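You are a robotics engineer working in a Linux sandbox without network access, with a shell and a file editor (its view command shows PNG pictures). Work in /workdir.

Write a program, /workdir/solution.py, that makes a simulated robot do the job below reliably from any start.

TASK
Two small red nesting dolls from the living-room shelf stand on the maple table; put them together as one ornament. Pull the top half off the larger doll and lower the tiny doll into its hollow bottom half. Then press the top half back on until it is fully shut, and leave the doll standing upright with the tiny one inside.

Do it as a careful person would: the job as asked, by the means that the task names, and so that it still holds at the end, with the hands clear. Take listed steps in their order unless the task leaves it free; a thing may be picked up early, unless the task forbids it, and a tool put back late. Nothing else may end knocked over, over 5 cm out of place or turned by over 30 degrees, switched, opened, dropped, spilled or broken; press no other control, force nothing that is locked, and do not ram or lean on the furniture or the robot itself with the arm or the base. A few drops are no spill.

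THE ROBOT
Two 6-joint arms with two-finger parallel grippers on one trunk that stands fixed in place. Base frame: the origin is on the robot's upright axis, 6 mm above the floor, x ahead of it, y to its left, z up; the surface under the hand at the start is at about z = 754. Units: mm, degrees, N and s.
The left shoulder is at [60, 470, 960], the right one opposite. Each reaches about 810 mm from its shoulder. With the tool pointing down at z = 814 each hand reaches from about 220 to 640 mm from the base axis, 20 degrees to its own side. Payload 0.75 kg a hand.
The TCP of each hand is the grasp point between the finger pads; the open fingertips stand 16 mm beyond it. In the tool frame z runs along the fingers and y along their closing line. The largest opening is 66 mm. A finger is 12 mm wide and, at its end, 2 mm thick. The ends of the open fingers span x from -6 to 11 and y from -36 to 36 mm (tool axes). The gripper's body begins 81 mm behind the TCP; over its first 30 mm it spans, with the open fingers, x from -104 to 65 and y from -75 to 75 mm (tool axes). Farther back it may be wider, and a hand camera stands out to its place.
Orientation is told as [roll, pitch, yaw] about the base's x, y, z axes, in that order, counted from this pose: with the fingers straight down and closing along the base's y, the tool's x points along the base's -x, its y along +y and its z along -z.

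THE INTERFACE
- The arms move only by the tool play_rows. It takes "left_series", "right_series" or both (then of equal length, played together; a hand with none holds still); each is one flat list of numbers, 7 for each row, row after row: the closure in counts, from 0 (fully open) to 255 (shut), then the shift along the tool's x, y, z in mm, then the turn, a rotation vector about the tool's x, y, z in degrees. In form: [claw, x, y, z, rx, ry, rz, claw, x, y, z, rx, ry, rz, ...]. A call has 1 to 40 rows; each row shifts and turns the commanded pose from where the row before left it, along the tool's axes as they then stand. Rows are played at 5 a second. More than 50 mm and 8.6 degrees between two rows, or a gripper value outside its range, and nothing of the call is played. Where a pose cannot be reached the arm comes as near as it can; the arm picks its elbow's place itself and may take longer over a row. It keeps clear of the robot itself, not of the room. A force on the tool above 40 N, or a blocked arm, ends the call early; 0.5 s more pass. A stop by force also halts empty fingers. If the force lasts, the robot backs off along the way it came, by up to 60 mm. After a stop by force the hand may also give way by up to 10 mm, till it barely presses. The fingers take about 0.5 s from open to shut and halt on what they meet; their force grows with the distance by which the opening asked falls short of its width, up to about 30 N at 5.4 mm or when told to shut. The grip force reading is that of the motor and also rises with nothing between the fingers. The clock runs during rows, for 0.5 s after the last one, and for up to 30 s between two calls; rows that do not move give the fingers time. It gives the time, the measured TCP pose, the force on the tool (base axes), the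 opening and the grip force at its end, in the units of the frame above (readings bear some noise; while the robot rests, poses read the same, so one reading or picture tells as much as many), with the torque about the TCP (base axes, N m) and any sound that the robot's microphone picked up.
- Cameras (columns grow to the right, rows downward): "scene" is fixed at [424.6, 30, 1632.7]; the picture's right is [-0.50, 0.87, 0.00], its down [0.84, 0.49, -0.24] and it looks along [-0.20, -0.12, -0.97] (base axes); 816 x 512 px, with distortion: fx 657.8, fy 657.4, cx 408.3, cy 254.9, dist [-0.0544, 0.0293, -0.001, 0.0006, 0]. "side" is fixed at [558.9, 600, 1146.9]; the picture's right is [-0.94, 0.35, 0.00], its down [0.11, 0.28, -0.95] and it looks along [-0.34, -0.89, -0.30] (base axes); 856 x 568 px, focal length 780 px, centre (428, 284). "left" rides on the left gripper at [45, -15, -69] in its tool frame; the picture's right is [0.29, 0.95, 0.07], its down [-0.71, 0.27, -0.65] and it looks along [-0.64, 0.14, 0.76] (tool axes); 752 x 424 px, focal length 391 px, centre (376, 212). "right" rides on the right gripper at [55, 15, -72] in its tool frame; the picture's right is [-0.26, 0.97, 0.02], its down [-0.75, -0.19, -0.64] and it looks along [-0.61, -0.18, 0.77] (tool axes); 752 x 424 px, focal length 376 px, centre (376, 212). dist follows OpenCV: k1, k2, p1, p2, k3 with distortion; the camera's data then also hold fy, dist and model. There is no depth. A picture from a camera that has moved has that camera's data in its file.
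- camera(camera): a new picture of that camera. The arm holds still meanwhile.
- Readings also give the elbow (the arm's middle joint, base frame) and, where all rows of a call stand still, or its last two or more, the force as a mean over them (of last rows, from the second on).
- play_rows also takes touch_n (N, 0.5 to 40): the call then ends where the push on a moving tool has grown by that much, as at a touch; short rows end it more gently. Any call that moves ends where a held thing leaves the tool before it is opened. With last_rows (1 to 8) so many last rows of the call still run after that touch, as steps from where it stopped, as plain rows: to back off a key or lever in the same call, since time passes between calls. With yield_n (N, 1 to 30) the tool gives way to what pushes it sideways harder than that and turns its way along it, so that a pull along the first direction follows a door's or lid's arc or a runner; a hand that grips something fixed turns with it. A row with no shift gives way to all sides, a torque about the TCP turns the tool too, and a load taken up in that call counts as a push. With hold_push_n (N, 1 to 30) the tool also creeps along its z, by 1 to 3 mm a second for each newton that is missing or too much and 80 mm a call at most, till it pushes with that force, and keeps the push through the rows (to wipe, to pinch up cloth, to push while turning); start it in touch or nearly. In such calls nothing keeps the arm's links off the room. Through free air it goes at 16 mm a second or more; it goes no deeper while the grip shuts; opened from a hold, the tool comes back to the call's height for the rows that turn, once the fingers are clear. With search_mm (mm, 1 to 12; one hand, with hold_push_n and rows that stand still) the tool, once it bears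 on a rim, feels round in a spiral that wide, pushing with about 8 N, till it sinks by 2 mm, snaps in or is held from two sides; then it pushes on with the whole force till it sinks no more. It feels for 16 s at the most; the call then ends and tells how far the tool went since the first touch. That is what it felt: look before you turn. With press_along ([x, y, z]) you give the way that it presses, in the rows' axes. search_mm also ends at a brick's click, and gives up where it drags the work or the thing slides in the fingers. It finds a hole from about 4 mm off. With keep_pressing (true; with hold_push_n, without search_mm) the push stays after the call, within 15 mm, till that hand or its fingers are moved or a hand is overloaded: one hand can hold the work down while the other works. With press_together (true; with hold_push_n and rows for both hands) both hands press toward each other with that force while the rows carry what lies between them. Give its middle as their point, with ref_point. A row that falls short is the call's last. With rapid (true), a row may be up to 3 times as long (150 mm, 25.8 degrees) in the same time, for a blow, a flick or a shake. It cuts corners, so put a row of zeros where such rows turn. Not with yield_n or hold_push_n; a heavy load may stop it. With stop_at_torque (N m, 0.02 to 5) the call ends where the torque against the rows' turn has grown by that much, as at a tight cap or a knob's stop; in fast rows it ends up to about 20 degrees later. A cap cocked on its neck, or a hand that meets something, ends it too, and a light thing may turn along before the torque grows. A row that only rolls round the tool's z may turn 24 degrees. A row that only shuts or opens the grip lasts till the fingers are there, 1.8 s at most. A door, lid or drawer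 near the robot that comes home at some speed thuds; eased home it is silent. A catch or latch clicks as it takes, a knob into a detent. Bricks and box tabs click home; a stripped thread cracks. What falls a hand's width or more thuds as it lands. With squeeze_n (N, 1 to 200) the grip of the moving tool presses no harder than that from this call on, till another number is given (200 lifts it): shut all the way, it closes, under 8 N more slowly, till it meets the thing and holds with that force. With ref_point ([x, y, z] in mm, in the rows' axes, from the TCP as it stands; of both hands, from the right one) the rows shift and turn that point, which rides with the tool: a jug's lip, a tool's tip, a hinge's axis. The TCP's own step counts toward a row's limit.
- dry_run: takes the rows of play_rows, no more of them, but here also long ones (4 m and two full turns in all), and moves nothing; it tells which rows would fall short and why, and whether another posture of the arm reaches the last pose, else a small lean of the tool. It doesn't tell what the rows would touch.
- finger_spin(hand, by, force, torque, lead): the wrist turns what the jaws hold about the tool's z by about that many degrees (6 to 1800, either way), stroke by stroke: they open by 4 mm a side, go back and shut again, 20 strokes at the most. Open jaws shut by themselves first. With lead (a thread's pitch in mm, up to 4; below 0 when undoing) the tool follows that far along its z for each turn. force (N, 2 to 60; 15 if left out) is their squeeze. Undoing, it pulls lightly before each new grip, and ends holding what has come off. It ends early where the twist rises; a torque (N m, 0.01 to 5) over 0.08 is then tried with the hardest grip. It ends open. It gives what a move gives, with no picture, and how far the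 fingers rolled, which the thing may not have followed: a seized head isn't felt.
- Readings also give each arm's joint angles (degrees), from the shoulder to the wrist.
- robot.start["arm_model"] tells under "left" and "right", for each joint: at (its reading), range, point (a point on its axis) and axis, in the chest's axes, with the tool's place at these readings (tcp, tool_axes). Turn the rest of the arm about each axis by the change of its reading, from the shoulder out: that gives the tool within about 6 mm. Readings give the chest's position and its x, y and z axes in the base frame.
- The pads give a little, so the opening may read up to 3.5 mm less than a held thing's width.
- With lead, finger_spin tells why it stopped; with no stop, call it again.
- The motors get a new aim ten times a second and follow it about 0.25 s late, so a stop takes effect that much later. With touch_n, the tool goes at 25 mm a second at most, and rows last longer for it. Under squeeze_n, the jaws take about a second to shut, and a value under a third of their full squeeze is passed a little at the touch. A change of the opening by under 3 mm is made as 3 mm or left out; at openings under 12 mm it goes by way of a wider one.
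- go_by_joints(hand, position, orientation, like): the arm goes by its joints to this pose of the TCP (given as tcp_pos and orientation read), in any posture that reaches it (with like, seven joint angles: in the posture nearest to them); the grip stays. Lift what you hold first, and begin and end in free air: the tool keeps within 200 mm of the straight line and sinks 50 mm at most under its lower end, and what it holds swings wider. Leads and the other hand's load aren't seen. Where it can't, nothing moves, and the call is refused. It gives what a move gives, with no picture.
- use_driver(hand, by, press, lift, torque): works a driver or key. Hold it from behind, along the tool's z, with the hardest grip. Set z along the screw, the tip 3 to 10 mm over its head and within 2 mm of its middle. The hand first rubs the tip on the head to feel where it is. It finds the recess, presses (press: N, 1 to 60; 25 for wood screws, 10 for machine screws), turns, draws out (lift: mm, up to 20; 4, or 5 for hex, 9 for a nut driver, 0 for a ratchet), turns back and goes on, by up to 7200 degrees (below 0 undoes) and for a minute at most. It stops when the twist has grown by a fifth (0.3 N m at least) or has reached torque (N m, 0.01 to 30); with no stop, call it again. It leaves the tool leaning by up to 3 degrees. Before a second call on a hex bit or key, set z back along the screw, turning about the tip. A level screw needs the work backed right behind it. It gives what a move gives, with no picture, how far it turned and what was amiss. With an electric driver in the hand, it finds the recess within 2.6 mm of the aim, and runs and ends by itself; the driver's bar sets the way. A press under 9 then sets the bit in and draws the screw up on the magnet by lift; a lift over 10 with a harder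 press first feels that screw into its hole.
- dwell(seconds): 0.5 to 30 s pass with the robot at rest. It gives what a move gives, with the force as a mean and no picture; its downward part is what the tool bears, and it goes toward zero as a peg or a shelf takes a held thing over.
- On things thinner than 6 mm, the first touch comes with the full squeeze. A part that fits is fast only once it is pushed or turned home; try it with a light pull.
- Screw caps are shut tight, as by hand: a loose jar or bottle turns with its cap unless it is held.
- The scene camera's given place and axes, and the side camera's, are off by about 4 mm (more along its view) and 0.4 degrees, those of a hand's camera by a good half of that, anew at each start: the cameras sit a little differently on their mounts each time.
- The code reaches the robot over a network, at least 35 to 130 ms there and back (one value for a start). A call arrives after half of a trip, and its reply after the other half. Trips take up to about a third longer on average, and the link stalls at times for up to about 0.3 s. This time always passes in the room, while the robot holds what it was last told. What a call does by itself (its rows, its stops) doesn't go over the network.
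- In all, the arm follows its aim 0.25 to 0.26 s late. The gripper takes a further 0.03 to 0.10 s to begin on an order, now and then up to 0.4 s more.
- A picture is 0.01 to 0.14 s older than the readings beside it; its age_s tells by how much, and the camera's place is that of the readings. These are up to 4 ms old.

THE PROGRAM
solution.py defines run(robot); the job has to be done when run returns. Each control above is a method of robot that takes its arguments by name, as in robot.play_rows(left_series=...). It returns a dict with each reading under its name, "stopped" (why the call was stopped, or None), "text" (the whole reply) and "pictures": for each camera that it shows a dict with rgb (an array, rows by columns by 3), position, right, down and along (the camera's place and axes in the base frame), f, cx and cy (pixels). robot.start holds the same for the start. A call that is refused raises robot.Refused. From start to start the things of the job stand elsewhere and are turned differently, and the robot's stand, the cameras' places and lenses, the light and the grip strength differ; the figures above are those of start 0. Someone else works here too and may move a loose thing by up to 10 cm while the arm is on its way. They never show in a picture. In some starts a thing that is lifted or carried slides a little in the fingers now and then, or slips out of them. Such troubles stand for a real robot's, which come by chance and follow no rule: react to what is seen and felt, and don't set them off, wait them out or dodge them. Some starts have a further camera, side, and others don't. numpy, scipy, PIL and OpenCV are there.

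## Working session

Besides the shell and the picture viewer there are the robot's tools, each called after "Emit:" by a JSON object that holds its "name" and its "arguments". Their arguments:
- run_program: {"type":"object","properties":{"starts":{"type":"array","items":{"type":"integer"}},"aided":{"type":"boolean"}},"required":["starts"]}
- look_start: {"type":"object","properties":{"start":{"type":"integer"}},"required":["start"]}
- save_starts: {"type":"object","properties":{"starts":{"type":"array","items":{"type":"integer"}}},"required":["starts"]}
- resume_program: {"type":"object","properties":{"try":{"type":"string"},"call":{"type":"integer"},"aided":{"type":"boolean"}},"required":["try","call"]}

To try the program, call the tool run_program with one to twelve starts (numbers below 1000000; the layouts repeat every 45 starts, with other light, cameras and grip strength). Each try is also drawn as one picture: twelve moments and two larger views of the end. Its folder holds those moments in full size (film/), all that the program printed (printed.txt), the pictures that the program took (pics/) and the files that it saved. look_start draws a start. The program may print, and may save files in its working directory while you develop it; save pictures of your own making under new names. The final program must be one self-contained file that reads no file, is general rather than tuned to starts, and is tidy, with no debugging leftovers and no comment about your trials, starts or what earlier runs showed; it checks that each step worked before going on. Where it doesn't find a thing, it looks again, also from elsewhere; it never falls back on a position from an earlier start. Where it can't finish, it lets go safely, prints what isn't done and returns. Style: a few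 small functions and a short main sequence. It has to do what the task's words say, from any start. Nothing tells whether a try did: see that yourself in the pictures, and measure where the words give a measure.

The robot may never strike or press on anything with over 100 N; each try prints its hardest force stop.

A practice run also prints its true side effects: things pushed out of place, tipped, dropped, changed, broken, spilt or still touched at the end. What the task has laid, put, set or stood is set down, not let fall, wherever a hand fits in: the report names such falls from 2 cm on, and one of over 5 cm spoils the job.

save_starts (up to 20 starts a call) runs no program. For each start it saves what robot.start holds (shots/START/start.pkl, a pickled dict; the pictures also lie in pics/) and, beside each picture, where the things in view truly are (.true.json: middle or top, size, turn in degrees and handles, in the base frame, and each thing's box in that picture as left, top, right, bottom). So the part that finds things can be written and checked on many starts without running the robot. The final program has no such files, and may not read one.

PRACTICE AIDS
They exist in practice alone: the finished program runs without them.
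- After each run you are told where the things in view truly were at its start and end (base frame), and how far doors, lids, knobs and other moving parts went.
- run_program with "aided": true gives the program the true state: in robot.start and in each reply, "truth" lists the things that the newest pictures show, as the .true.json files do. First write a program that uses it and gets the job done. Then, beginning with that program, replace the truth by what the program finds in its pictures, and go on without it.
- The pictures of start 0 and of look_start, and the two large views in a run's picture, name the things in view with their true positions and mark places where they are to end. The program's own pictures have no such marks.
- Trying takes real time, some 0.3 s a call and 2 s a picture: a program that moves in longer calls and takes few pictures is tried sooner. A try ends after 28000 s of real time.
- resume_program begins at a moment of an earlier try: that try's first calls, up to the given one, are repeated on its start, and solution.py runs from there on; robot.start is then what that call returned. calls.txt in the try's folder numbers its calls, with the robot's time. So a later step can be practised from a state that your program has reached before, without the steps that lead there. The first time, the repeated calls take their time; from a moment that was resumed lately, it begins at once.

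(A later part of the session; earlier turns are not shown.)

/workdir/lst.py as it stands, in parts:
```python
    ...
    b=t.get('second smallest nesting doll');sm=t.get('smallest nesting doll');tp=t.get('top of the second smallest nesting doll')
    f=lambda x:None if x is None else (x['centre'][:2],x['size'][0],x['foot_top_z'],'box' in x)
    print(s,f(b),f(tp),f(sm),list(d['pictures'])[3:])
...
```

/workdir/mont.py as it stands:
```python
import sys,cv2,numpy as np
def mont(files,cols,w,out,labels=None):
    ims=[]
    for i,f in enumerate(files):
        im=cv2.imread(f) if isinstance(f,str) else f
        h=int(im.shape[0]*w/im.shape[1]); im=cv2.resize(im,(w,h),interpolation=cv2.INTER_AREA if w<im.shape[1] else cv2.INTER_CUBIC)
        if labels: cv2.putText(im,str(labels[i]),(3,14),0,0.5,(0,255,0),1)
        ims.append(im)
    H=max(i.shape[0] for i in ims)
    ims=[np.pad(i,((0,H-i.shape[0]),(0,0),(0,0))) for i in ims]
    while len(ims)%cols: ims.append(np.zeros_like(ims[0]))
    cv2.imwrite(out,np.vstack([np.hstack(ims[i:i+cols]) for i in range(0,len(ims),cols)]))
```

View /workdir/pics/m.png

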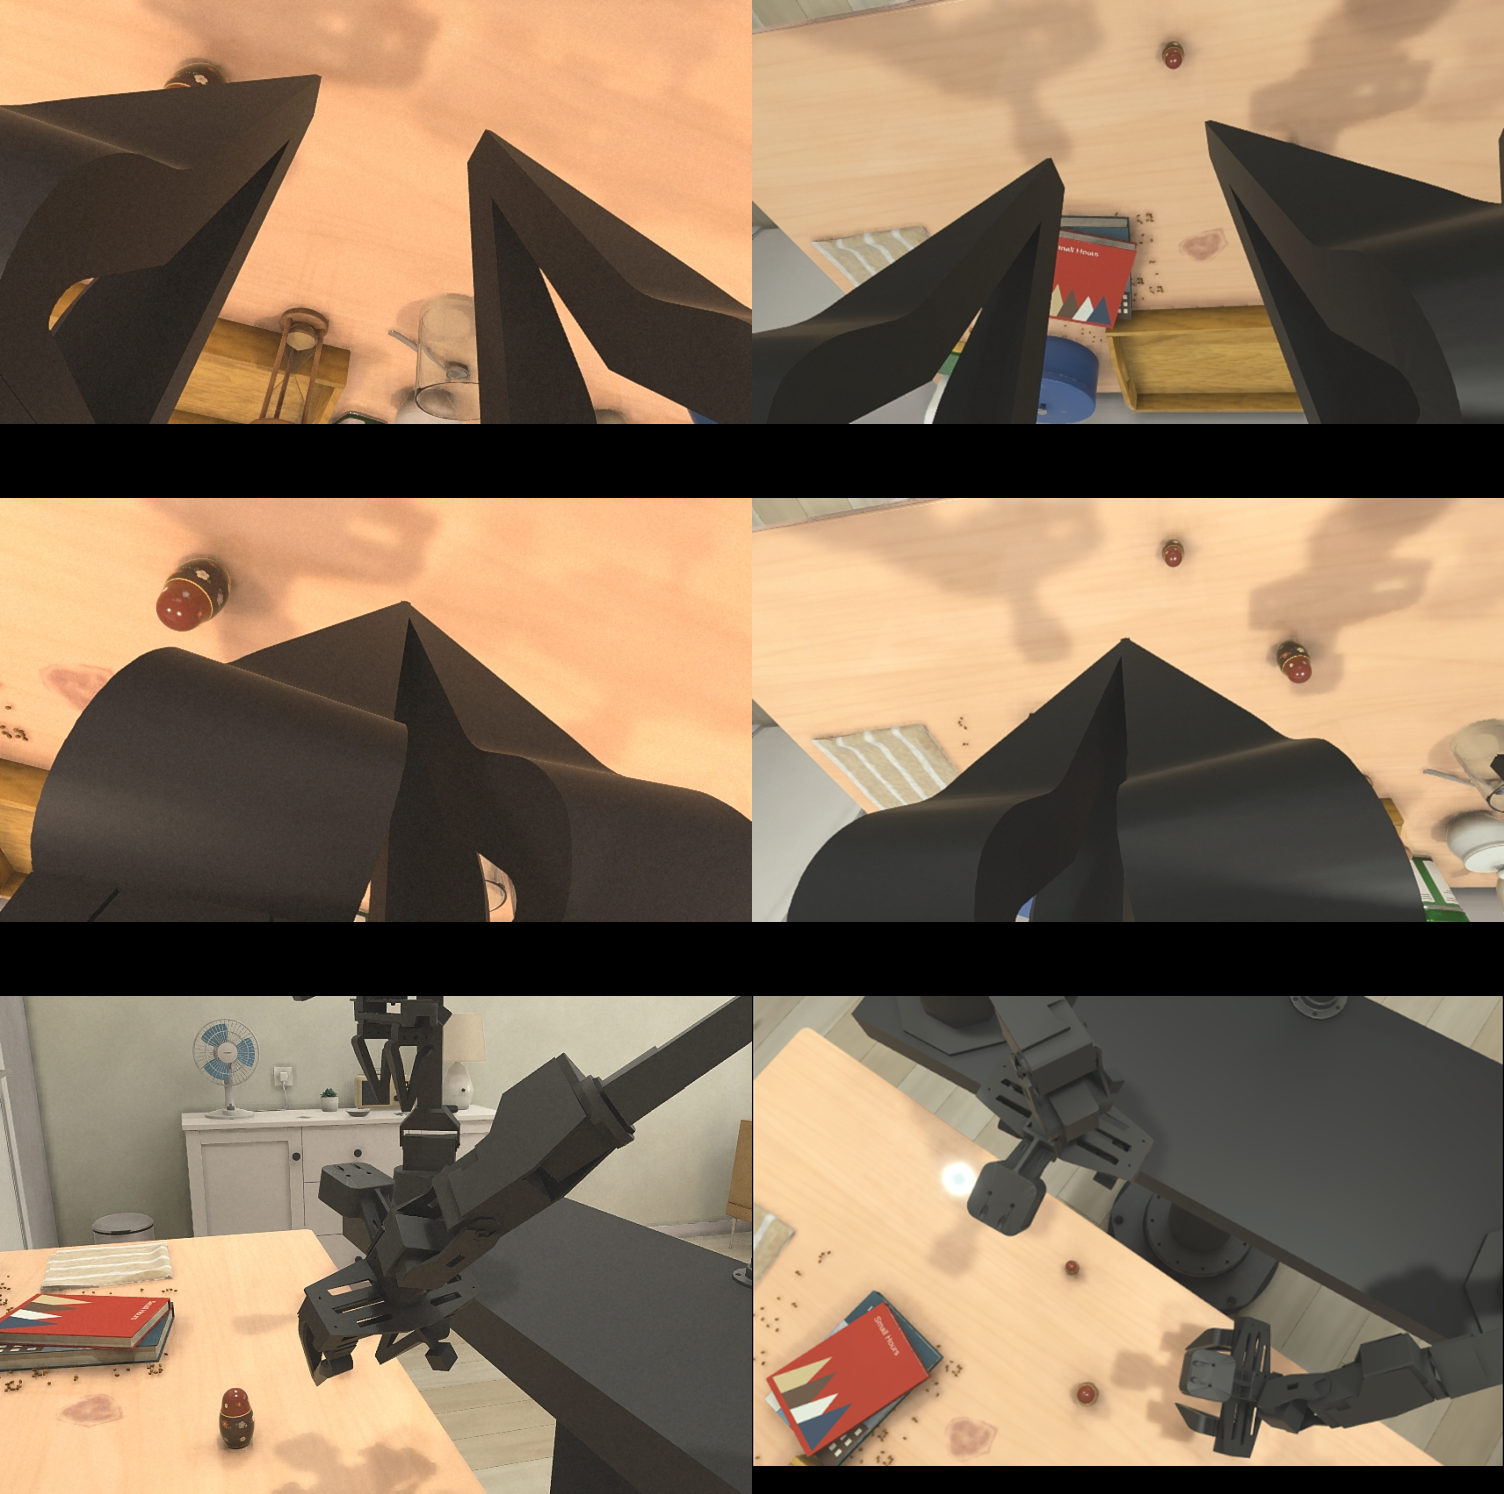

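```bash
cd /workdir; cat > kin.py <<'E'
import numpy as np, pickle, json, os
from scipy.spatial.transform import Rotation as Rot
R0=np.diag([-1.,1,-1])
def pose(r,h):
    return np.array(r[h+'_tcp_pos']), Rot.from_euler('xyz',r[h+'_orientation'],degrees=True).as_matrix()@R0
def load(s): return pickle.load(open(f'/workdir/shots/{s}/start.pkl','rb'))
def truth(s,c='scene'): return {x['name']:x for x in json.load(open(f'/workdir/shots/{s}/pics/000_{c}.true.json'))['things']}
STARTS=sorted(int(x) for x in os.listdir('/workdir/shots'))
BOT,TOP,TINY='second smallest nesting doll','top of the second smallest nesting doll','smallest nesting doll'
np.set_printoptions(precision=2,suppress=True,linewidth=170)
E
python3 -c "
from kin import *
for h in ['left','right']:
    A=[]
    for s in STARTS:
        d=load(s);p,R=pose(d,h);c=d['pictures'][h]
        pos=R.T@(c['position']-p);al=R.T@c['along']
        A.append(np.r_[pos,al,R.T@c['right'],c['f'],c['rgb'].shape[:2],pos-al*pos[0]/al[0],'dist' in c])
    A=np.array(A);print(h);print(A[:6]);print(A.min(0));print(A.max(0))
print(set(load(s)['pictures']['scene']['rgb'].shape for s in STARTS),set(load(s)['pictures']['scene'].get('model') for s in STARTS),sum('side' in load(s)['pictures'] for s in STARTS),len(STARTS))
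print(set(tuple(sorted(load(s)['pictures'][c])) for s in STARTS for c in load(s)['pictures']))
for s in [0,1,21]:
  for h in ['left','right']:
    m=load(s)['arm_model'][h];P=np.array(m['point']+[m['tcp']]);print(np.linalg.norm(np.diff(P,axis=0),axis=1), load(s)['chest position'], np.array(m['tool_axes'])@(P[5]-P[7]))
"

```

```text
left
[[ 44.34 -16.26 -68.46  -0.64   0.14   0.76   0.29   0.95   0.07 390.6  424.   752.     0.    -6.9  -16.13   0.  ]
 [ 51.67 -17.96 -67.8   -0.54   0.07   0.84   0.2    0.98   0.04 335.9  424.   752.     0.   -10.97  12.82   0.  ]
 [ 51.32 -12.45 -73.47  -0.59   0.14   0.8    0.29   0.96   0.04 386.7  424.   752.     0.     0.16  -4.16   0.  ]
 [ 43.79 -15.81 -67.86  -0.55   0.18   0.81   0.3    0.95  -0.   350.3  424.   752.     0.    -1.55  -3.42   0.  ]
 [ 48.22 -10.32 -73.29  -0.59   0.18   0.78   0.27   0.96  -0.02 345.6  424.   752.     0.     4.31  -9.78   0.  ]
 [ 50.52 -15.06 -70.52  -0.62   0.13   0.77   0.23   0.97   0.03 355.3  424.   752.     0.    -4.83  -7.97   0.  ]]
[ 43.5  -20.02 -74.2   -0.66   0.07   0.75   0.14   0.93  -0.09 318.8  424.   752.     0.   -11.57 -16.56   0.  ]
[ 56.54  -8.23 -67.41  -0.5    0.23   0.85   0.36   0.99   0.1  403.9  424.   752.     0.    10.71  20.19   0.  ]
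right
[[ 56.48  14.87 -72.34  -0.61  -0.18   0.77  -0.26   0.97   0.02 375.9  424.   752.     0.    -1.75  -1.78   0.  ]
 [ 52.81  19.27 -72.5   -0.51  -0.13   0.85  -0.26   0.97  -0.01 349.8  424.   752.     0.     5.77  15.48   0.  ]
 [ 50.99  19.25 -69.59  -0.51  -0.19   0.84  -0.25   0.97   0.06 320.7  424.   752.     0.     0.58  14.67   0.  ]
 [ 50.89   7.36 -70.63  -0.63  -0.17   0.76  -0.18   0.98   0.07 393.6  424.   752.     0.    -6.79  -9.11   0.  ]
 [ 51.63  18.7  -75.75  -0.61  -0.18   0.77  -0.2    0.98   0.07 344.5  424.   752.     0.     3.14 -10.66   0.  ]
 [ 54.3   18.48 -72.59  -0.55  -0.09   0.83  -0.2    0.98  -0.02 394.2  424.   752.     0.     9.22   8.51   0.  ]]
[ 45.24   6.65 -75.81  -0.65  -0.23   0.75  -0.34   0.94  -0.11 318.2  424.   752.    -0.   -10.77 -14.91   0.  ]
[ 59.76  19.77 -69.37  -0.49  -0.08   0.85  -0.16   0.99   0.11 403.8  424.   752.     0.    11.77  21.17   0.  ]
{(512, 816, 3)} {'radial'} 60 60
{('age_s', 'along', 'cx', 'cy', 'down', 'f', 'position', 'rgb', 'right'), ('age_s', 'along', 'cx', 'cy', 'dist', 'down', 'f', 'fy', 'model', 'position', 'rgb', 'right')}
[ 48.1    0.   305.82 200.    99.99 104.71  95.01] [-0.1, -0.1, 959.9] [  -0.05   -0.02 -199.71]
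[ 48.     0.   305.85 199.97 100.01 104.71  95.01] [-0.1, -0.1, 959.9] [  -0.1     0.04 -199.7 ]
[ 48.1    0.   305.91 199.97 100.01 104.81  95.01] [-0.1, -0.0, 960.0] [  -0.12   -0.02 -199.83]
[ 48.     0.   305.89 199.97  99.99 104.71  95.01] [-0.1, -0.0, 960.0] [  -0.      0.   -199.71]
[ 48.1    0.   305.85 200.02 100.02 104.72  95.01] [-0.0, 0.2, 960.0] [  -0.02   -0.   -199.72]
[ 48.     0.   305.89 200.02  99.95 104.81  95.01] [-0.0, 0.2, 960.0] [  -0.04    0.04 -199.81]
```

```bash
cd /workdir; cat > base.py <<'E'
import numpy as np, cv2, pickle, time
from scipy.spatial.transform import Rotation as Rot
np.set_printoptions(precision=2,suppress=True,linewidth=170)
SIDE={'left':-1,'right':1}
UP=np.array([0,0,1.])
FLANGE=np.array([[0,0,1.],[0,1,0],[-1,0,0]])
LIM=np.array([[-175,175],[-104,70],[2,178],[-175,175],[-105,126],[-175,175.]])
def rot(ax,deg): return Rot.from_euler(ax,deg,degrees=True).as_matrix()
def shoulder(h): return np.array([60,-470.*SIDE[h],960])
def fk(h,q):
    s=SIDE[h]
    A=rot('ZY',[s*q[0],q[1]]);B=A@rot('Y',q[2]-90);C=B@rot('XYX',[s*q[3],q[4],s*q[5]])
    return shoulder(h)+A@[59.55,0,300]+300*B[:,0]+199.75*C[:,0],C@FLANGE
def ik(h,p,R,like=None):
    s=SIDE[h];w=p-199.75*R[:,2]-shoulder(h);d=np.linalg.norm(w);L=np.hypot(59.55,300)
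    if d>L+299.9: return None
    az=np.degrees(np.arctan2(w[1],w[0]));off=np.degrees(np.arctan2(59.55,300))
    q1=np.degrees(np.arccos(w[2]/d)-np.arccos((L*L+d*d-9e4)/(2*L*d)))-off
    q2=180-np.degrees(np.arccos((L*L+9e4-d*d)/(600*L)))+off
    a,b,c=Rot.from_matrix(rot('ZY',[az,q1+q2-90]).T@R@FLANGE.T).as_euler('XYX',degrees=True)
    wr=lambda x:(x+180)%360-180
    c1=np.array([s*az,q1,q2,s*a,b,s*c]);c2=np.array([s*az,q1,q2,wr(s*a+180),-b,wr(s*c+180)])
    if like is None: return c1
    return min((c1,c2),key=lambda q:np.abs(q-like).sum())
def attitude(az,pitch,flip=False):
    return rot('ZYX',[az,pitch,180*flip])@FLANGE
def rpy(R): return Rot.from_matrix(R@np.diag([-1.,1,-1])).as_euler('xyz',degrees=True)
def rpose(r,h): return np.array(r[h+'_tcp_pos']), rot('xyz',r[h+'_orientation'])@np.diag([-1.,1,-1])
def rq(r,h): return np.delete(r[h+'_joint angles'],2)
LOG=[]
class Arm:
    def __init__(s,robot,h,cmd=None,claw=0):
        s.robot=robot;s.h=h;s.r=robot.start;s.claw=claw
        s.p,s.R=cmd or rpose(s.r,h)
    def play(s,poses,**kw):
        rows=[]
        for p,R in poses:
            rows+=[int(s.claw),*(s.R.T@(p-s.p)),*Rot.from_matrix(s.R.T@R).as_rotvec(degrees=True)]
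            s.p,s.R=np.array(p,float),R
        for i in range(0,len(rows),280):
            s.r=s.robot.play_rows(**{s.h+'_series':[float(x) for x in rows[i:i+280]]},**kw)
            if s.r['stopped']: print('STOPPED',s.r['stopped']);break
        LOG.append(dict(kind='move',h=s.h,p=s.p,R=s.R,r={k:v for k,v in s.r.items() if k!='pictures'}))
        return s.r
    def line(s,p,R=None,step=20,rest=1,**kw):
        R=s.R if R is None else R;p=np.array(p,float)
        rv=Rot.from_matrix(s.R.T@R).as_rotvec()
        n=int(max(np.linalg.norm(p-s.p)/step,np.degrees(np.linalg.norm(rv))/8))+1
        P=[(s.p+(p-s.p)*t,s.R@Rot.from_rotvec(rv*t).as_matrix()) for t in np.arange(1,n+1)/n]
        return s.play(P+P[-1:]*rest,**kw)
    def joints(s,p,R):
        q0=ik(s.h,s.p,s.R,rq(s.r,s.h));q1=ik(s.h,np.array(p,float),R)
        for n in range(2,200):
            P=[fk(s.h,q0+(q1-q0)*t) for t in np.linspace(0,1,n)]
            if all(np.linalg.norm(a[0]-b[0])<35 and Rot.from_matrix(a[1].T@b[1]).magnitude()<np.radians(8) for a,b in zip(P,P[1:])): break
        return s.play(P[1:]+P[-1:])
    def grip(s,claw,**kw):
        s.claw=claw;return s.play([(s.p,s.R)]*2,**kw)
    def show(s,tag=''):
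        p,R=rpose(s.r,s.h);q=rq(s.r,s.h)
        print(tag,s.h,s.r['time_s'],'at',p,'err',p-s.p,'dq',q-ik(s.h,s.p,s.R,q),'F',s.r[s.h+'_force'],'w',s.r[s.h+'_grip_width'],s.r[s.h+'_finger_force'],s.r.get('sound',''))
def snap(robot,c,tag=''):
    r=robot.camera(camera=c);LOG.append(dict(kind='pic',cam=c,tag=tag,pic=r['pictures'][c],truth=r.get('truth')));return r
def dump(): pickle.dump(LOG,open('log.pkl','wb'))
E
python3 -c "
from base import *
from kin import load
for s in (0,1,21):
  d=load(s)
  for h in SIDE:
    m=d['arm_model'][h];q=np.delete(m['at'],2);p,R=fk(h,q);print(p-m['tcp'],np.abs(R-np.array(m['tool_axes']).T).max(),ik(h,p,R)-q)
print(ik('left',np.array([480,-5,772.]),attitude(-90,55,True)),ik('right',np.array([480,-5,772.]),attitude(90,55,True)),ik('right',np.array([480,-5,800.]),attitude(90,40)),ik('right',np.array([480,-5,800.]),attitude(48,65)))
"
cat > e.py <<'E'
def run(robot):
    L=Arm(robot,'left');R=Arm(robot,'right')
    R.joints([330,-420,1000],attitude(0,90))
    L.joints([400,500,950],attitude(0,90));snap(robot,'side','bg');snap(robot,'scene','bg')
    for az in (-20,-65,-110,-155,25,70):
        L.joints([423,244,990],attitude(az,90));L.show();snap(robot,'side','shape');snap(robot,'scene','shape')
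    L.joints([350,350,1000],attitude(-20,90))
    rng=np.random.default_rng(0)
    for z in (900,860,835):
        R.joints(np.array([480,-5,800.])-(z-800)*attitude(48,65)[:,2],attitude(48,65));R.show();snap(robot,'right','close');snap(robot,'side','close')
    q=ik('right',R.p,R.R)
    for j,a in enumerate((.2,.3,.3,.5,.4,.6)):
        for sg in [-1]*6+[1]*6:
            q[j]+=sg*a
            R.play([fk('right',q)]*2);R.show(f'j{j} {sg}');snap(robot,'right',f'j{j}')
    dump()
E
cat base.py e.py > solution.py
```

```text
[ -0.07  -0.   960.03] 0.0007891136570607211 [ 0.  0.  0. -0. -0.  0.]
[ -0.09   0.06 959.97] 0.0008520927374711142 [ 0. -0. -0. -0.  0.  0.]
[ -0.04   0.   960.01] 0.0009264859507152178 [ 0.  0. -0.  0.  0.  0.]
[ -0.12  -0.04 959.97] 0.000833393999225187 [ 0.  0. -0. -0.  0.  0.]
[ -0.13  -0.   960.01] 0.0008949309415764562 [ 0.  0.  0. -0.  0.  0.]
[ -0.06  -0.01 960.02] 0.0007555067487859286 [ 0. -0. -0.  0.  0.  0.]
[ 40.63  57.66  58.99  37.63  45.47 107.94] [ 39.84  56.24  61.92  38.75  44.72 105.83] [ 36.61  52.45  71.43  65.6   42.48 -99.27] [47.9  50.41 64.06  0.07 40.53 -0.14]
```

Emit:
{"name": "run_program", "arguments": {"starts": [0], "aided": true}}

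```text
start 0: the program ran to its end; ended at 107 s after 176 calls; force stops 0; side effects: none; picture: runs/005_start0/film.png
truly, at the start (base frame, mm): second smallest nesting doll middle [480.0, -5.0, 769.0], turned 69.0 degrees; smallest nesting doll middle [337.0, -116.0, 774.0], turned 68.0 degrees; top of the second smallest nesting doll middle [480.0, -5.0, 797.0], turned 69.0 degrees; tumbler middle [672.0, 242.0, 800.0], turned 128.0 degrees
truly, at the end (base frame, mm): second smallest nesting doll middle [480.0, -5.0, 769.0], turned 69.0 degrees; smallest nesting doll middle [337.0, -116.0, 774.0], turned 68.0 degrees; top of the second smallest nesting doll middle [480.0, -5.0, 797.0], turned 69.0 degrees; tea timer middle [745.0, 92.0, 817.0], turned 78.0 degrees; poetry book middle [628.0, -303.0, 787.0], turned 65.0 degrees; travel book middle [628.0, -303.0, 766.0], turned 77.0 degrees; tumbler middle [672.0, 242.0, 800.0], turned 128.0 degrees; mug middle [646.0, 544.0, 802.0], turned 172.0 degrees; teaspoon middle [759.0, 250.0, 761.0], turned 64.0 degrees
47  2.89] dq [-0.09 -0.19 -0.28  0.33  0.87 -0.15] F [-3.2, -4.2, 3.5] w 66.0 0.0 
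j4 1 right 89.0 at [475.2 -10.4 838.8] err [0.89 0.95 4.02] dq [-0.09 -0.19 -0.28  0.23  0.17 -0.05] F [4.0, 4.0, 4.8] w 66.0 0.1 
j4 1 right 90.0 at [475.4 -10.8 838.5] err [1.93 1.47 4.35] dq [-0.09 -0.19 -0.28  0.13 -0.13  0.05] F [-0.1, -1.3, 2.2] w 66.0 0.1 
j4 1 right 91.0 at [474.  -12.4 837.3] err [1.37 0.8  3.77] dq [-0.09 -0.19 -0.28  0.13  0.17  0.05] F [-7.8, -8.0, 2.2] w 66.0 0.0 
j4 1 right 92.0 at [473.5 -12.6 836.5] err [1.71 1.52 3.58] dq [-0.09 -0.19 -0.18  0.13 -0.23  0.05] F [4.6, 4.4, 4.6] w 66.0 0.1 
j4 1 right 93.1 at [472.  -15.4 835.2] err [ 1.05 -0.34  2.89] dq [-0.09 -0.19 -0.18 -0.07  0.37  0.15] F [-15.2, -17.1, 1.9] w 66.0 0.0 
j4 1 right 94.1 at [472.  -15.3 835.2] err [1.9  0.69 3.48] dq [-0.09 -0.19 -0.28 -0.07 -0.03  0.15] F [5.4, 4.6, 4.4] w 66.0 0.0 
j5 -1 right 95.1 at [471.  -16.2 834.4] err [ 0.9  -0.21  2.68] dq [-0.09 -0.19 -0.18 -0.07  0.37  0.45] F [-12.6, -14.9, 1.1] w 66.0 0.0 
j5 -1 right 96.1 at [470.9 -16.1 834.4] err [ 0.8  -0.11  2.68] dq [-0.09 -0.19 -0.28  0.03  0.37  0.25] F [-8.0, -10.2, 1.7] w 66.0 0.0 
j5 -1 right 97.2 at [470.9 -16.  834.4] err [ 0.8  -0.01  2.68] dq [-0.09 -0.19 -0.28  0.03  0.37  0.05] F [-5.7, -6.2, 1.7] w 66.0 0.1 
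j5 -1 right 98.2 at [471.3 -15.9 834.9] err [1.2  0.09 3.18] dq [-0.09 -0.19 -0.38 -0.07  0.47  0.55] F [-15.3, -17.2, 1.2] w 66.0 0.2 
j5 -1 right 99.3 at [471.1 -15.8 834.9] err [1.   0.19 3.18] dq [-0.09 -0.19 -0.38  0.03  0.47  0.15] F [-5.2, -6.4, 3.2] w 66.0 0.0 
j5 -1 right 100.3 at [471.2 -15.9 834.9] err [1.1  0.09 3.18] dq [-0.09 -0.19 -0.38  0.03  0.47  0.65] F [-5.8, -7.0, 3.1] w 66.0 0.2 
j5 1 right 101.3 at [471.1 -15.6 835.1] err [1.   0.39 3.38] dq [-0.09 -0.09 -0.38  0.03  0.47  0.05] F [-0.7, -0.8, 3.6] w 66.0 0.0 
j5 1 right 102.3 at [471.3 -15.7 835.1] err [1.2  0.29 3.38] dq [-0.09 -0.09 -0.38  0.03  0.47 -0.05] F [0.1, -0.8, 4.2] w 66.0 0.1 
j5 1 right 103.4 at [471.5 -15.6 835. ] err [1.4  0.39 3.28] dq [-0.09 -0.09 -0.38  0.03  0.27  0.05] F [4.2, 5.6, 4.3] w 66.0 0.1 
j5 1 right 104.4 at [471.3 -15.9 834.4] err [1.2  0.09 2.68] dq [-0.09 -0.09 -0.28 -0.07  0.27  0.05] F [-0.5, -0.8, 3.1] w 66.0 0.1 
j5 1 right 105.4 at [471.4 -15.9 834.4] err [1.3  0.09 2.68] dq [-0.09 -0.09 -0.28 -0.07  0.27 -0.05] F [-0.7, -1.6, 3.1] w 66.0 0.0 
j5 1 right 106.5 at [471.4 -15.9 834.4] err [1.3  0.09 2.68] dq [-0.09 -0.09 -0.28 -0.07  0.27  0.05] F [-1.1, -1.2, 2.9] w 66.0 0.0
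```

```bash
cd /workdir; ls runs/005_start0; head -9 runs/005_start0/printed.txt; python3 -c "
from base import *
from mont import *
G=pickle.load(open('runs/005_start0/log.pkl','rb'))
M=[g for g in G if g['kind']=='move'][-72:]
for j in range(6):
    print(j,np.array([ (rq(g['r'],'right')-ik('right',g['p'],g['R']))[j] for g in M[12*j:12*j+12]]), np.array([rq(g['r'],'right')[j] for g in M[12*j:12*j+12]]))
P=[g for g in G if g['kind']=='pic']
sh=[g['pic']['rgb'][:,:,::-1].copy() for g in P if g['tag']=='shape' and g['cam']=='side']
cl=[g['pic']['rgb'][:,:,::-1].copy() for g in P if g['tag']=='close']
mont([sh[0],sh[2],sh[5],cl[5],cl[2],cl[4]],2,800,'pics/m.png')
"
```

```text
calls.txt
film
film.png
log.pkl
pics
printed.txt
solution.py
 left 9.6 at [422.  245.3 991.9] err [-1.   1.3  1.9] dq [-0.51 -0.78  0.76  0.8  -0.58 -0.51] F [-14.2, 10.2, -6.6] w 66.0 0.1 
 left 11.6 at [422.1 244.1 992.6] err [-0.9  0.1  2.6] dq [-0.21 -0.48  0.16  0.6  -0.08 -0.01] F [-5.6, 2.3, 0.0] w 66.0 0.1 
 left 13.7 at [422.  244.  992.7] err [-1.  -0.   2.7] dq [-0.21 -0.48  0.16  0.6   0.02 -0.31] F [-5.8, 3.7, -1.0] w 66.0 0.0 
 left 15.8 at [422.  244.2 992.7] err [-1.   0.2  2.7] dq [-0.21 -0.48  0.16  0.6   0.02 -0.41] F [0.6, -0.7, 3.4] w 66.0 0.0 
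 left 21.3 at [422.2 244.  992.7] err [-0.8  0.   2.7] dq [-0.21 -0.48  0.16  0.5  -0.08 -0.41] F [3.5, -1.4, 4.9] w 66.0 0.1 
 left 23.4 at [421.9 244.2 992.7] err [-1.1  0.2  2.7] dq [-0.31 -0.48  0.16  0.7   0.02 -0.71] F [-0.4, 1.1, 2.7] w 66.0 0.0 
 right 30.3 at [451.3 -40.  894.3] err [-0.42 -3.59  3.67] dq [-0.29 -0.55  0.12  0.33  0.94  0.05] F [-11.3, -15.0, 0.4] w 66.0 0.0 
 right 31.6 at [462.5 -26.9 858.3] err [-0.53 -3.06  3.92] dq [-0.19 -0.65  0.17  0.23  0.97  0.05] F [-12.0, -14.8, 3.3] w 66.0 0.1 
 right 32.7 at [469.7 -18.4 834.9] err [-0.4  -2.41  3.18] dq [-0.19 -0.39  0.02  0.23  0.97  0.05] F [-10.3, -14.5, 3.4] w 66.0 0.0 
0 [ 0.01  0.21  0.21  0.21  0.21  0.11 -0.09  0.01 -0.19 -0.19 -0.09 -0.09] [47.7 47.7 47.5 47.3 47.1 46.8 46.8 47.1 47.1 47.3 47.6 47.8]
1 [ 0.11  0.41  0.71  1.01  1.31  1.61  1.31  1.01  0.71  0.41  0.11 -0.19] [44.2 44.2 44.2 44.2 44.2 44.2 44.2 44.2 44.2 44.2 44.2 44.2]
2 [-0.08  0.02  0.22  0.22  0.02  0.22 -0.08 -0.38 -0.28 -0.48 -0.28 -0.38] [68.8 68.6 68.5 68.2 67.7 67.6 67.6 67.6 68.  68.1 68.6 68.8]
3 [ 0.43  0.23  0.03  0.53  0.43  0.23  0.03  0.03 -0.17  0.33 -0.17  0.23] [ 0.  -0.7 -1.4 -1.4 -2.  -2.7 -2.4 -1.9 -1.6 -0.6 -0.6  0.3]
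4 [ 0.67  0.77  0.77  0.87  0.77  0.87  0.17 -0.13  0.17 -0.23  0.37 -0.03] [41.7 41.4 41.  40.7 40.2 39.9 39.6 39.7 40.4 40.4 41.4 41.4]
5 [ 0.45  0.25  0.05  0.55  0.15  0.65  0.05 -0.05  0.05  0.05 -0.05  0.05] [-0.3 -1.1 -1.9 -2.  -3.  -3.1 -3.1 -2.6 -1.9 -1.3 -0.8 -0.1]
```

View /workdir/pics/m.png

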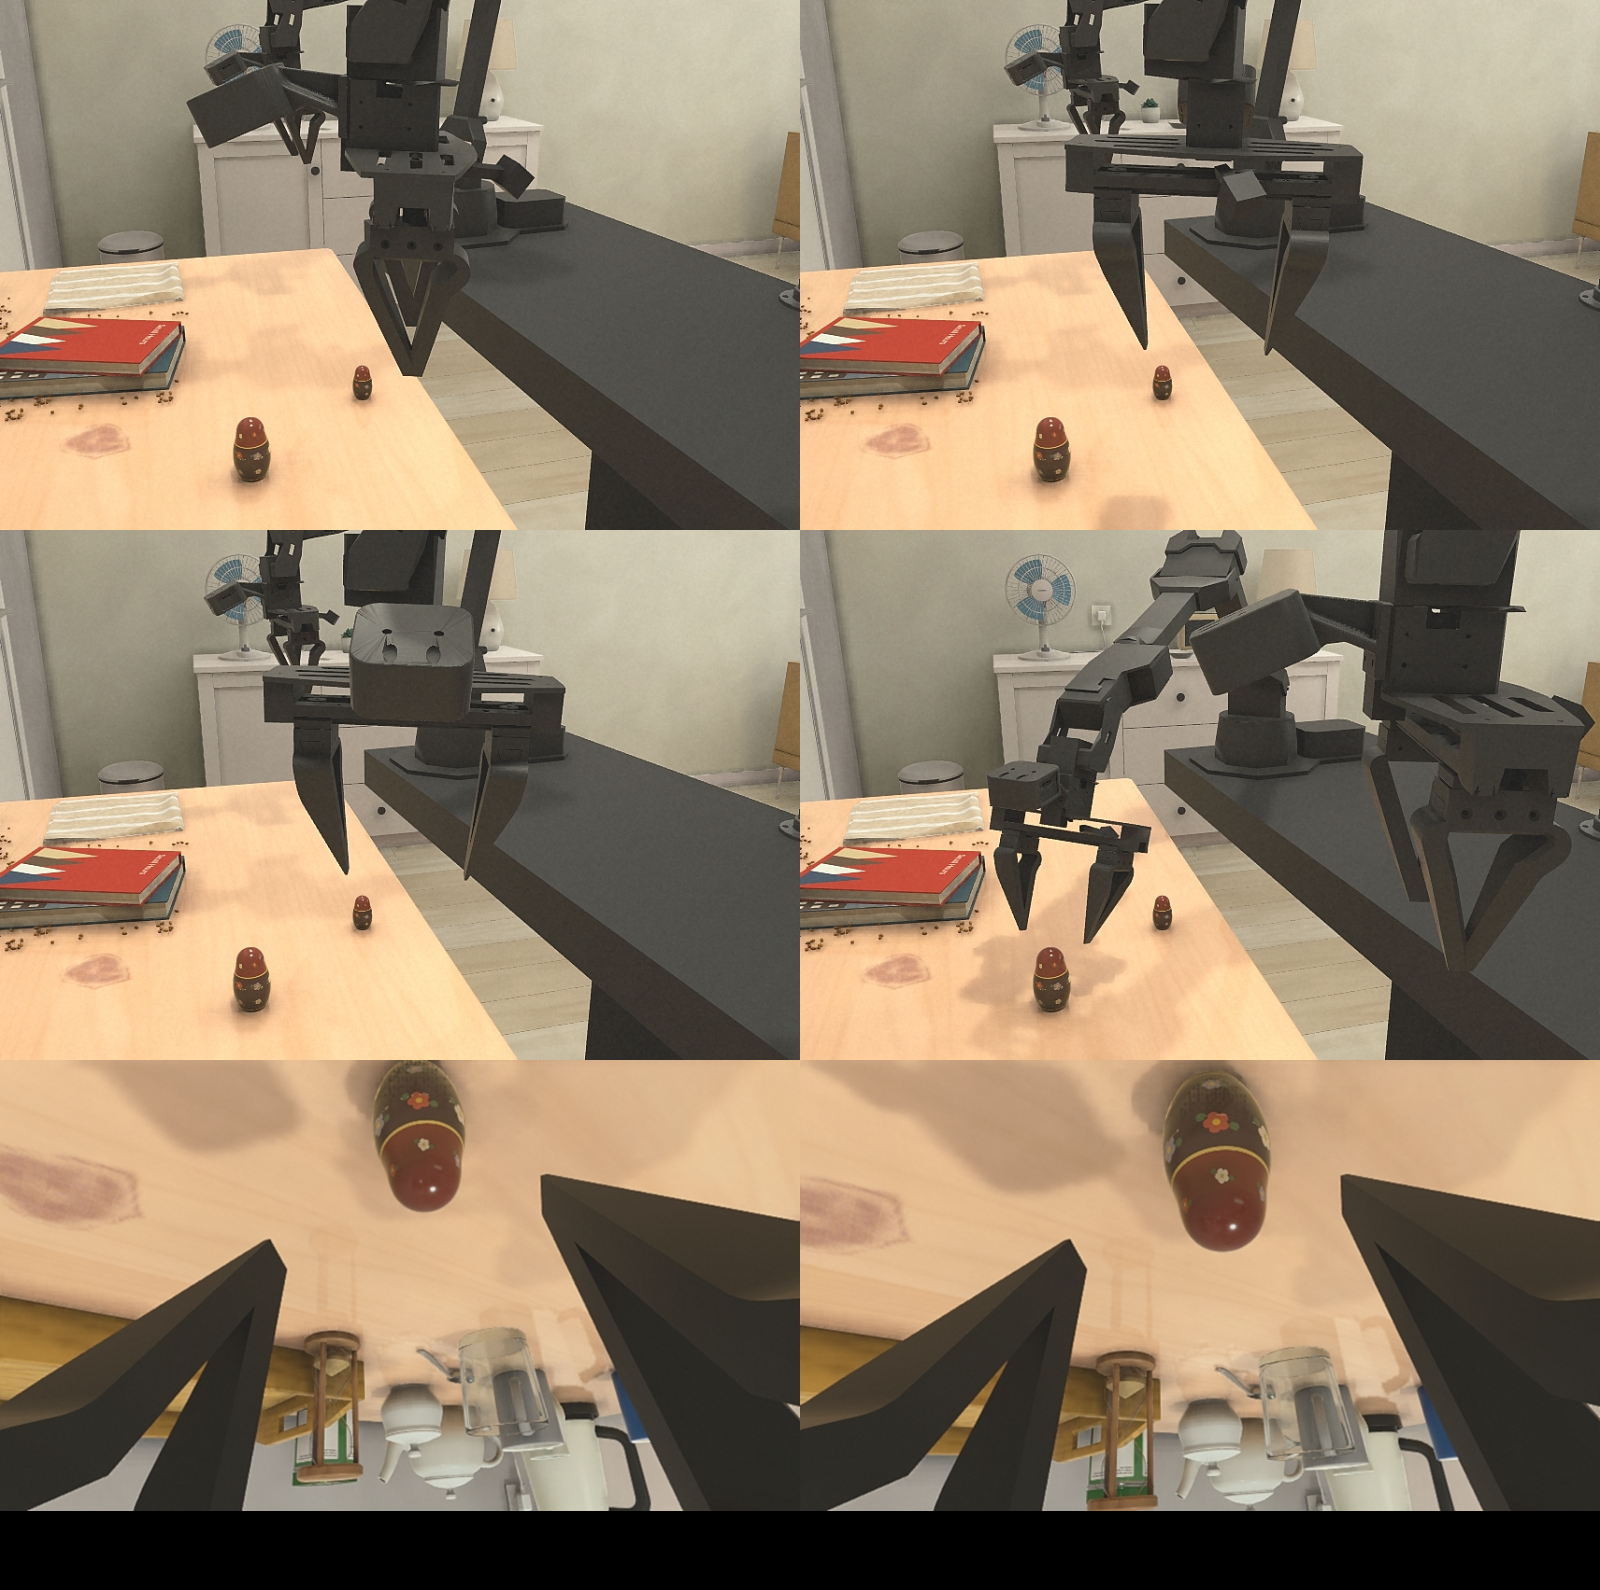

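```bash
cd /workdir; cat > prof.py <<'E'
from base import *
from kin import load,truth,STARTS,BOT,TOP,TINY
from scipy.interpolate import CubicSpline
from scipy.optimize import least_squares
from scipy.ndimage import map_coordinates,gaussian_filter
def project(c,P):
    X=(np.atleast_2d(P)-c['position'])@np.array([c['right'],c['down'],c['along']]).T
    x,y=X[:,0]/X[:,2],X[:,1]/X[:,2]
    if 'dist' in c:
        k1,k2,p1,p2,k3=c['dist'];r=x*x+y*y;g=1+r*(k1+r*(k2+r*k3))
        x,y=x*g+2*p1*x*y+p2*(r+2*x*x),y*g+p1*(r+2*y*y)+2*p2*x*y
    return np.c_[c['cx']+c['f']*x,c['cy']+c.get('fy',c['f'])*y]
# polar profile about (0,0.5) for unit height
ANG=np.radians([-66,-58,-48,-35,-18,0,15,30,42,52,60,68,76,83,90])
z0=np.array([0,.05,.15,.3,.42,.55,.65,.72,.8,.88,.95,.99,1]);r0=np.array([.2,.225,.26,.285,.29,.27,.235,.21,.2,.175,.12,.055,0])
RHO=np.interp(ANG,np.arctan2(z0-.5,r0),np.hypot(z0-.5,r0))
def profile(rho):
    a=np.linspace(ANG[0],ANG[-1],90);sp=CubicSpline(ANG,rho,bc_type=('natural','clamped'));r=sp(a)*np.cos(a);z=.5+sp(a)*np.sin(a)
    dr=np.gradient(r);dz=np.gradient(z);n=np.arctan2(-dr,dz)
    k=np.linspace(-1.5,n[0],30)
    return np.r_[np.full(30,r[0]),r],np.r_[np.full(30,z[0]),z],np.r_[k,n]
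def outline(c,pr,p,R,H):
    r,z,n=pr;r=r*H;z=z*H;C=R.T@(c['position']-p);cs=(r*np.cos(n)+(z-C[2])*np.sin(n))/(np.cos(n)*np.hypot(*C[:2]))
    ok=np.tile(np.abs(cs)<1,2);d=np.arccos(np.clip(cs,-1,1));t=np.arctan2(C[1],C[0])+np.r_[d,-d];r,z,n=[np.tile(x,2) for x in (r,z,n)]
    P=np.c_[r*np.cos(t),r*np.sin(t),z];N=np.c_[np.cos(n)*np.cos(t),np.cos(n)*np.sin(t),np.sin(n)]
    u=project(c,P@R.T+p);v=project(c,(P+.1*N)@R.T+p)-u
    return u,v/np.linalg.norm(v,axis=1)[:,None],ok,t
def edges(G,u,v,w):
    s=np.arange(-w,w+.01,.25);X=u[:,None]+s[:,None]*v[:,None]-.5
    I=map_coordinates(G,[X[...,1],X[...,0]],order=1,cval=np.nan);g=np.nan_to_num(I[:,6:]-I[:,:-6]);k=g.argmax(1)
    return u+s[3:-3][k][:,None]*v,(g.max(1)>8)&~np.isnan(I).any(1)
if __name__=='__main__':
  V=[]
  for s in STARTS[:45]:
    c=load(s)['pictures']['side'];t=truth(s,'side')
    if TOP in t and 'box' in t[TOP] and 'box' in t[BOT] and np.linalg.norm(c['position']-t[TOP]['centre'])<700:
        p=np.r_[t[BOT]['centre'][:2],t[BOT]['foot_top_z'][0]];H=t[TOP]['foot_top_z'][1]-p[2]
        u,v,ok,_=outline(c,profile(RHO),p,np.eye(3),H);b=np.array([t[TOP]['box'],t[BOT]['box']]);m=np.array([(b[:,0].min()+b[:,2].max())/2,(b[:,1].min()+b[:,3].max())/2])-(u[ok].min(0)+u[ok].max(0))/2
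        p=p+(m[0]*c['right']+m[1]*c['down'])*((p-c['position'])@c['along'])/c['f']
        V.append([c,np.r_[p,0,0],H,0])
  G=pickle.load(open('runs/005_start0/log.pkl','rb'));cl=[g['pic'] for g in G if g['kind']=='pic' and g['tag']=='close' and g['cam']=='right']
  V=V[:14]
  for c,top in zip(cl[1:],[(399,143),(398,180)]):
        p=np.array([480,-5,754.]);u,v,ok,_=outline(c,profile(RHO),p,np.eye(3),59);m=np.array(top)-u[ok][u[ok][:,1].argmax()];print('px err',m)
        p=p+(m[0]*c['right']+m[1]*c['down'])*((p+[0,0,50]-c['position'])@c['along'])/c['f']
        V.append([c,np.r_[p,0,0],59,1])
  rho=RHO.copy()
  for it in range(5):
    E=[]
    for c,x,H,f in V:
        u,v,ok,t=outline(c,profile(rho),x[:3],rot('xy',x[3:]),H);e,k=edges(gaussian_filter(c['rgb'][...,1].astype(float),.7),u,v,(3 if it<2 else 2)*(1+3*f*(it<3)));E.append((e,v,ok&k,t))
    def res(y):
        r,z,n=profile(y[:15]);o=[(y[14]-.5)*1e4,z[0]*1e4,*(np.diff(y[:15]-RHO,2)*30)];r,z=np.tile(r,2),np.tile(z,2)
        for i,((c,x,H,f),(e,v,ok,t)) in enumerate(zip(V,E)):
            x=y[15+5*i:20+5*i];u=project(c,H*np.c_[r*np.cos(t),r*np.sin(t),z]@rot('xy',x[3:]).T+x[:3]);o+=list(((u-e)*v).sum(1)[ok])+list(x[3:]*(.1 if f else 5))
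        return np.array(o)
    S=least_squares(res,np.r_[rho,np.concatenate([v[1] for v in V])],loss='soft_l1',f_scale=.3,max_nfev=15,x_scale='jac');rho=S.x[:15]
    for i,v in enumerate(V): v[1]=S.x[15+5*i:20+5*i]
    print(np.median(np.abs(S.fun)),V[-1][1],V[-2][1])
  r,z,n=profile(rho);np.set_printoptions(precision=4);print(np.c_[z,r,np.degrees(n)][30::4].T)
  from mont import mont
  ims=[]
  for c,x,H,f in V[-4:]:
    u,v,ok,t=outline(c,profile(rho),x[:3],rot('xy',x[3:]),H);u=u[ok];m=((u.min(0)+u.max(0))/2).astype(int);w=int(np.ptp(u,axis=0).max()*.6);k=700/(2*w)
    im=cv2.warpAffine(c['rgb'][...,::-1],np.array([[k,0,-(m[0]-w*.65-.5)*k],[0,k,-(m[1]-w-.5)*k]]),(455,700),flags=cv2.INTER_CUBIC)
    for a in u[::2]: cv2.circle(im,(int((a[0]-m[0]+w*.65)*k),int((a[1]-m[1]+w)*k)),1,(0,255,0),-1)
    ims.append(im)
  mont(ims,4,455,'pics/m.png')
E
time python3 prof.py
```

```text
px err [11.8   9.42]
px err [13.89  9.48]
0.342013113750304 [476.85  -3.18 760.93   0.97   0.08] [478.03  -1.03 760.3    1.07   0.53]
0.3176411183393284 [476.1   -3.41 762.68   2.59  -0.92] [477.06  -1.8  762.18   1.92  -0.12]
0.262536129576892 [475.89  -3.68 763.35   2.62  -1.11] [476.73  -2.36 763.23   1.97  -0.58]
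0.18430358563999422 [477.66  -2.04 760.15   2.25  -0.63] [478.51  -0.59 759.77   1.92  -0.41]
0.19673862881227064 [479.05  -0.85 757.61   2.21  -0.69] [480.03   0.84 756.98   2.31  -0.8 ]
[[  0.       0.0771   0.1493   0.2131   0.2693   0.3214   0.3693   0.4117   0.4497   0.4855   0.5201   0.5533   0.5856   0.6184   0.653    0.6913   0.7365   0.7923
    0.8561   0.9115   0.9529   0.9876   0.9999]
 [  0.2226   0.2542   0.2742   0.2873   0.2958   0.2979   0.2945   0.2902   0.288    0.2857   0.28     0.271    0.2613   0.2523   0.2434   0.2348   0.2269   0.2187
    0.2039   0.1729   0.1279   0.0752   0.0153]
 [-25.4524 -18.3459 -13.0305 -10.4223  -6.0376   1.4486   5.8611   4.6563   2.6529   5.6652  12.958   16.7191  16.1077  14.7574  13.8676  11.3371   8.7459   8.7847
   19.9488  39.098   52.8793  64.6727  88.3835]]
real	0m7.761s
user	0m12.218s
sys	0m0.355s
```

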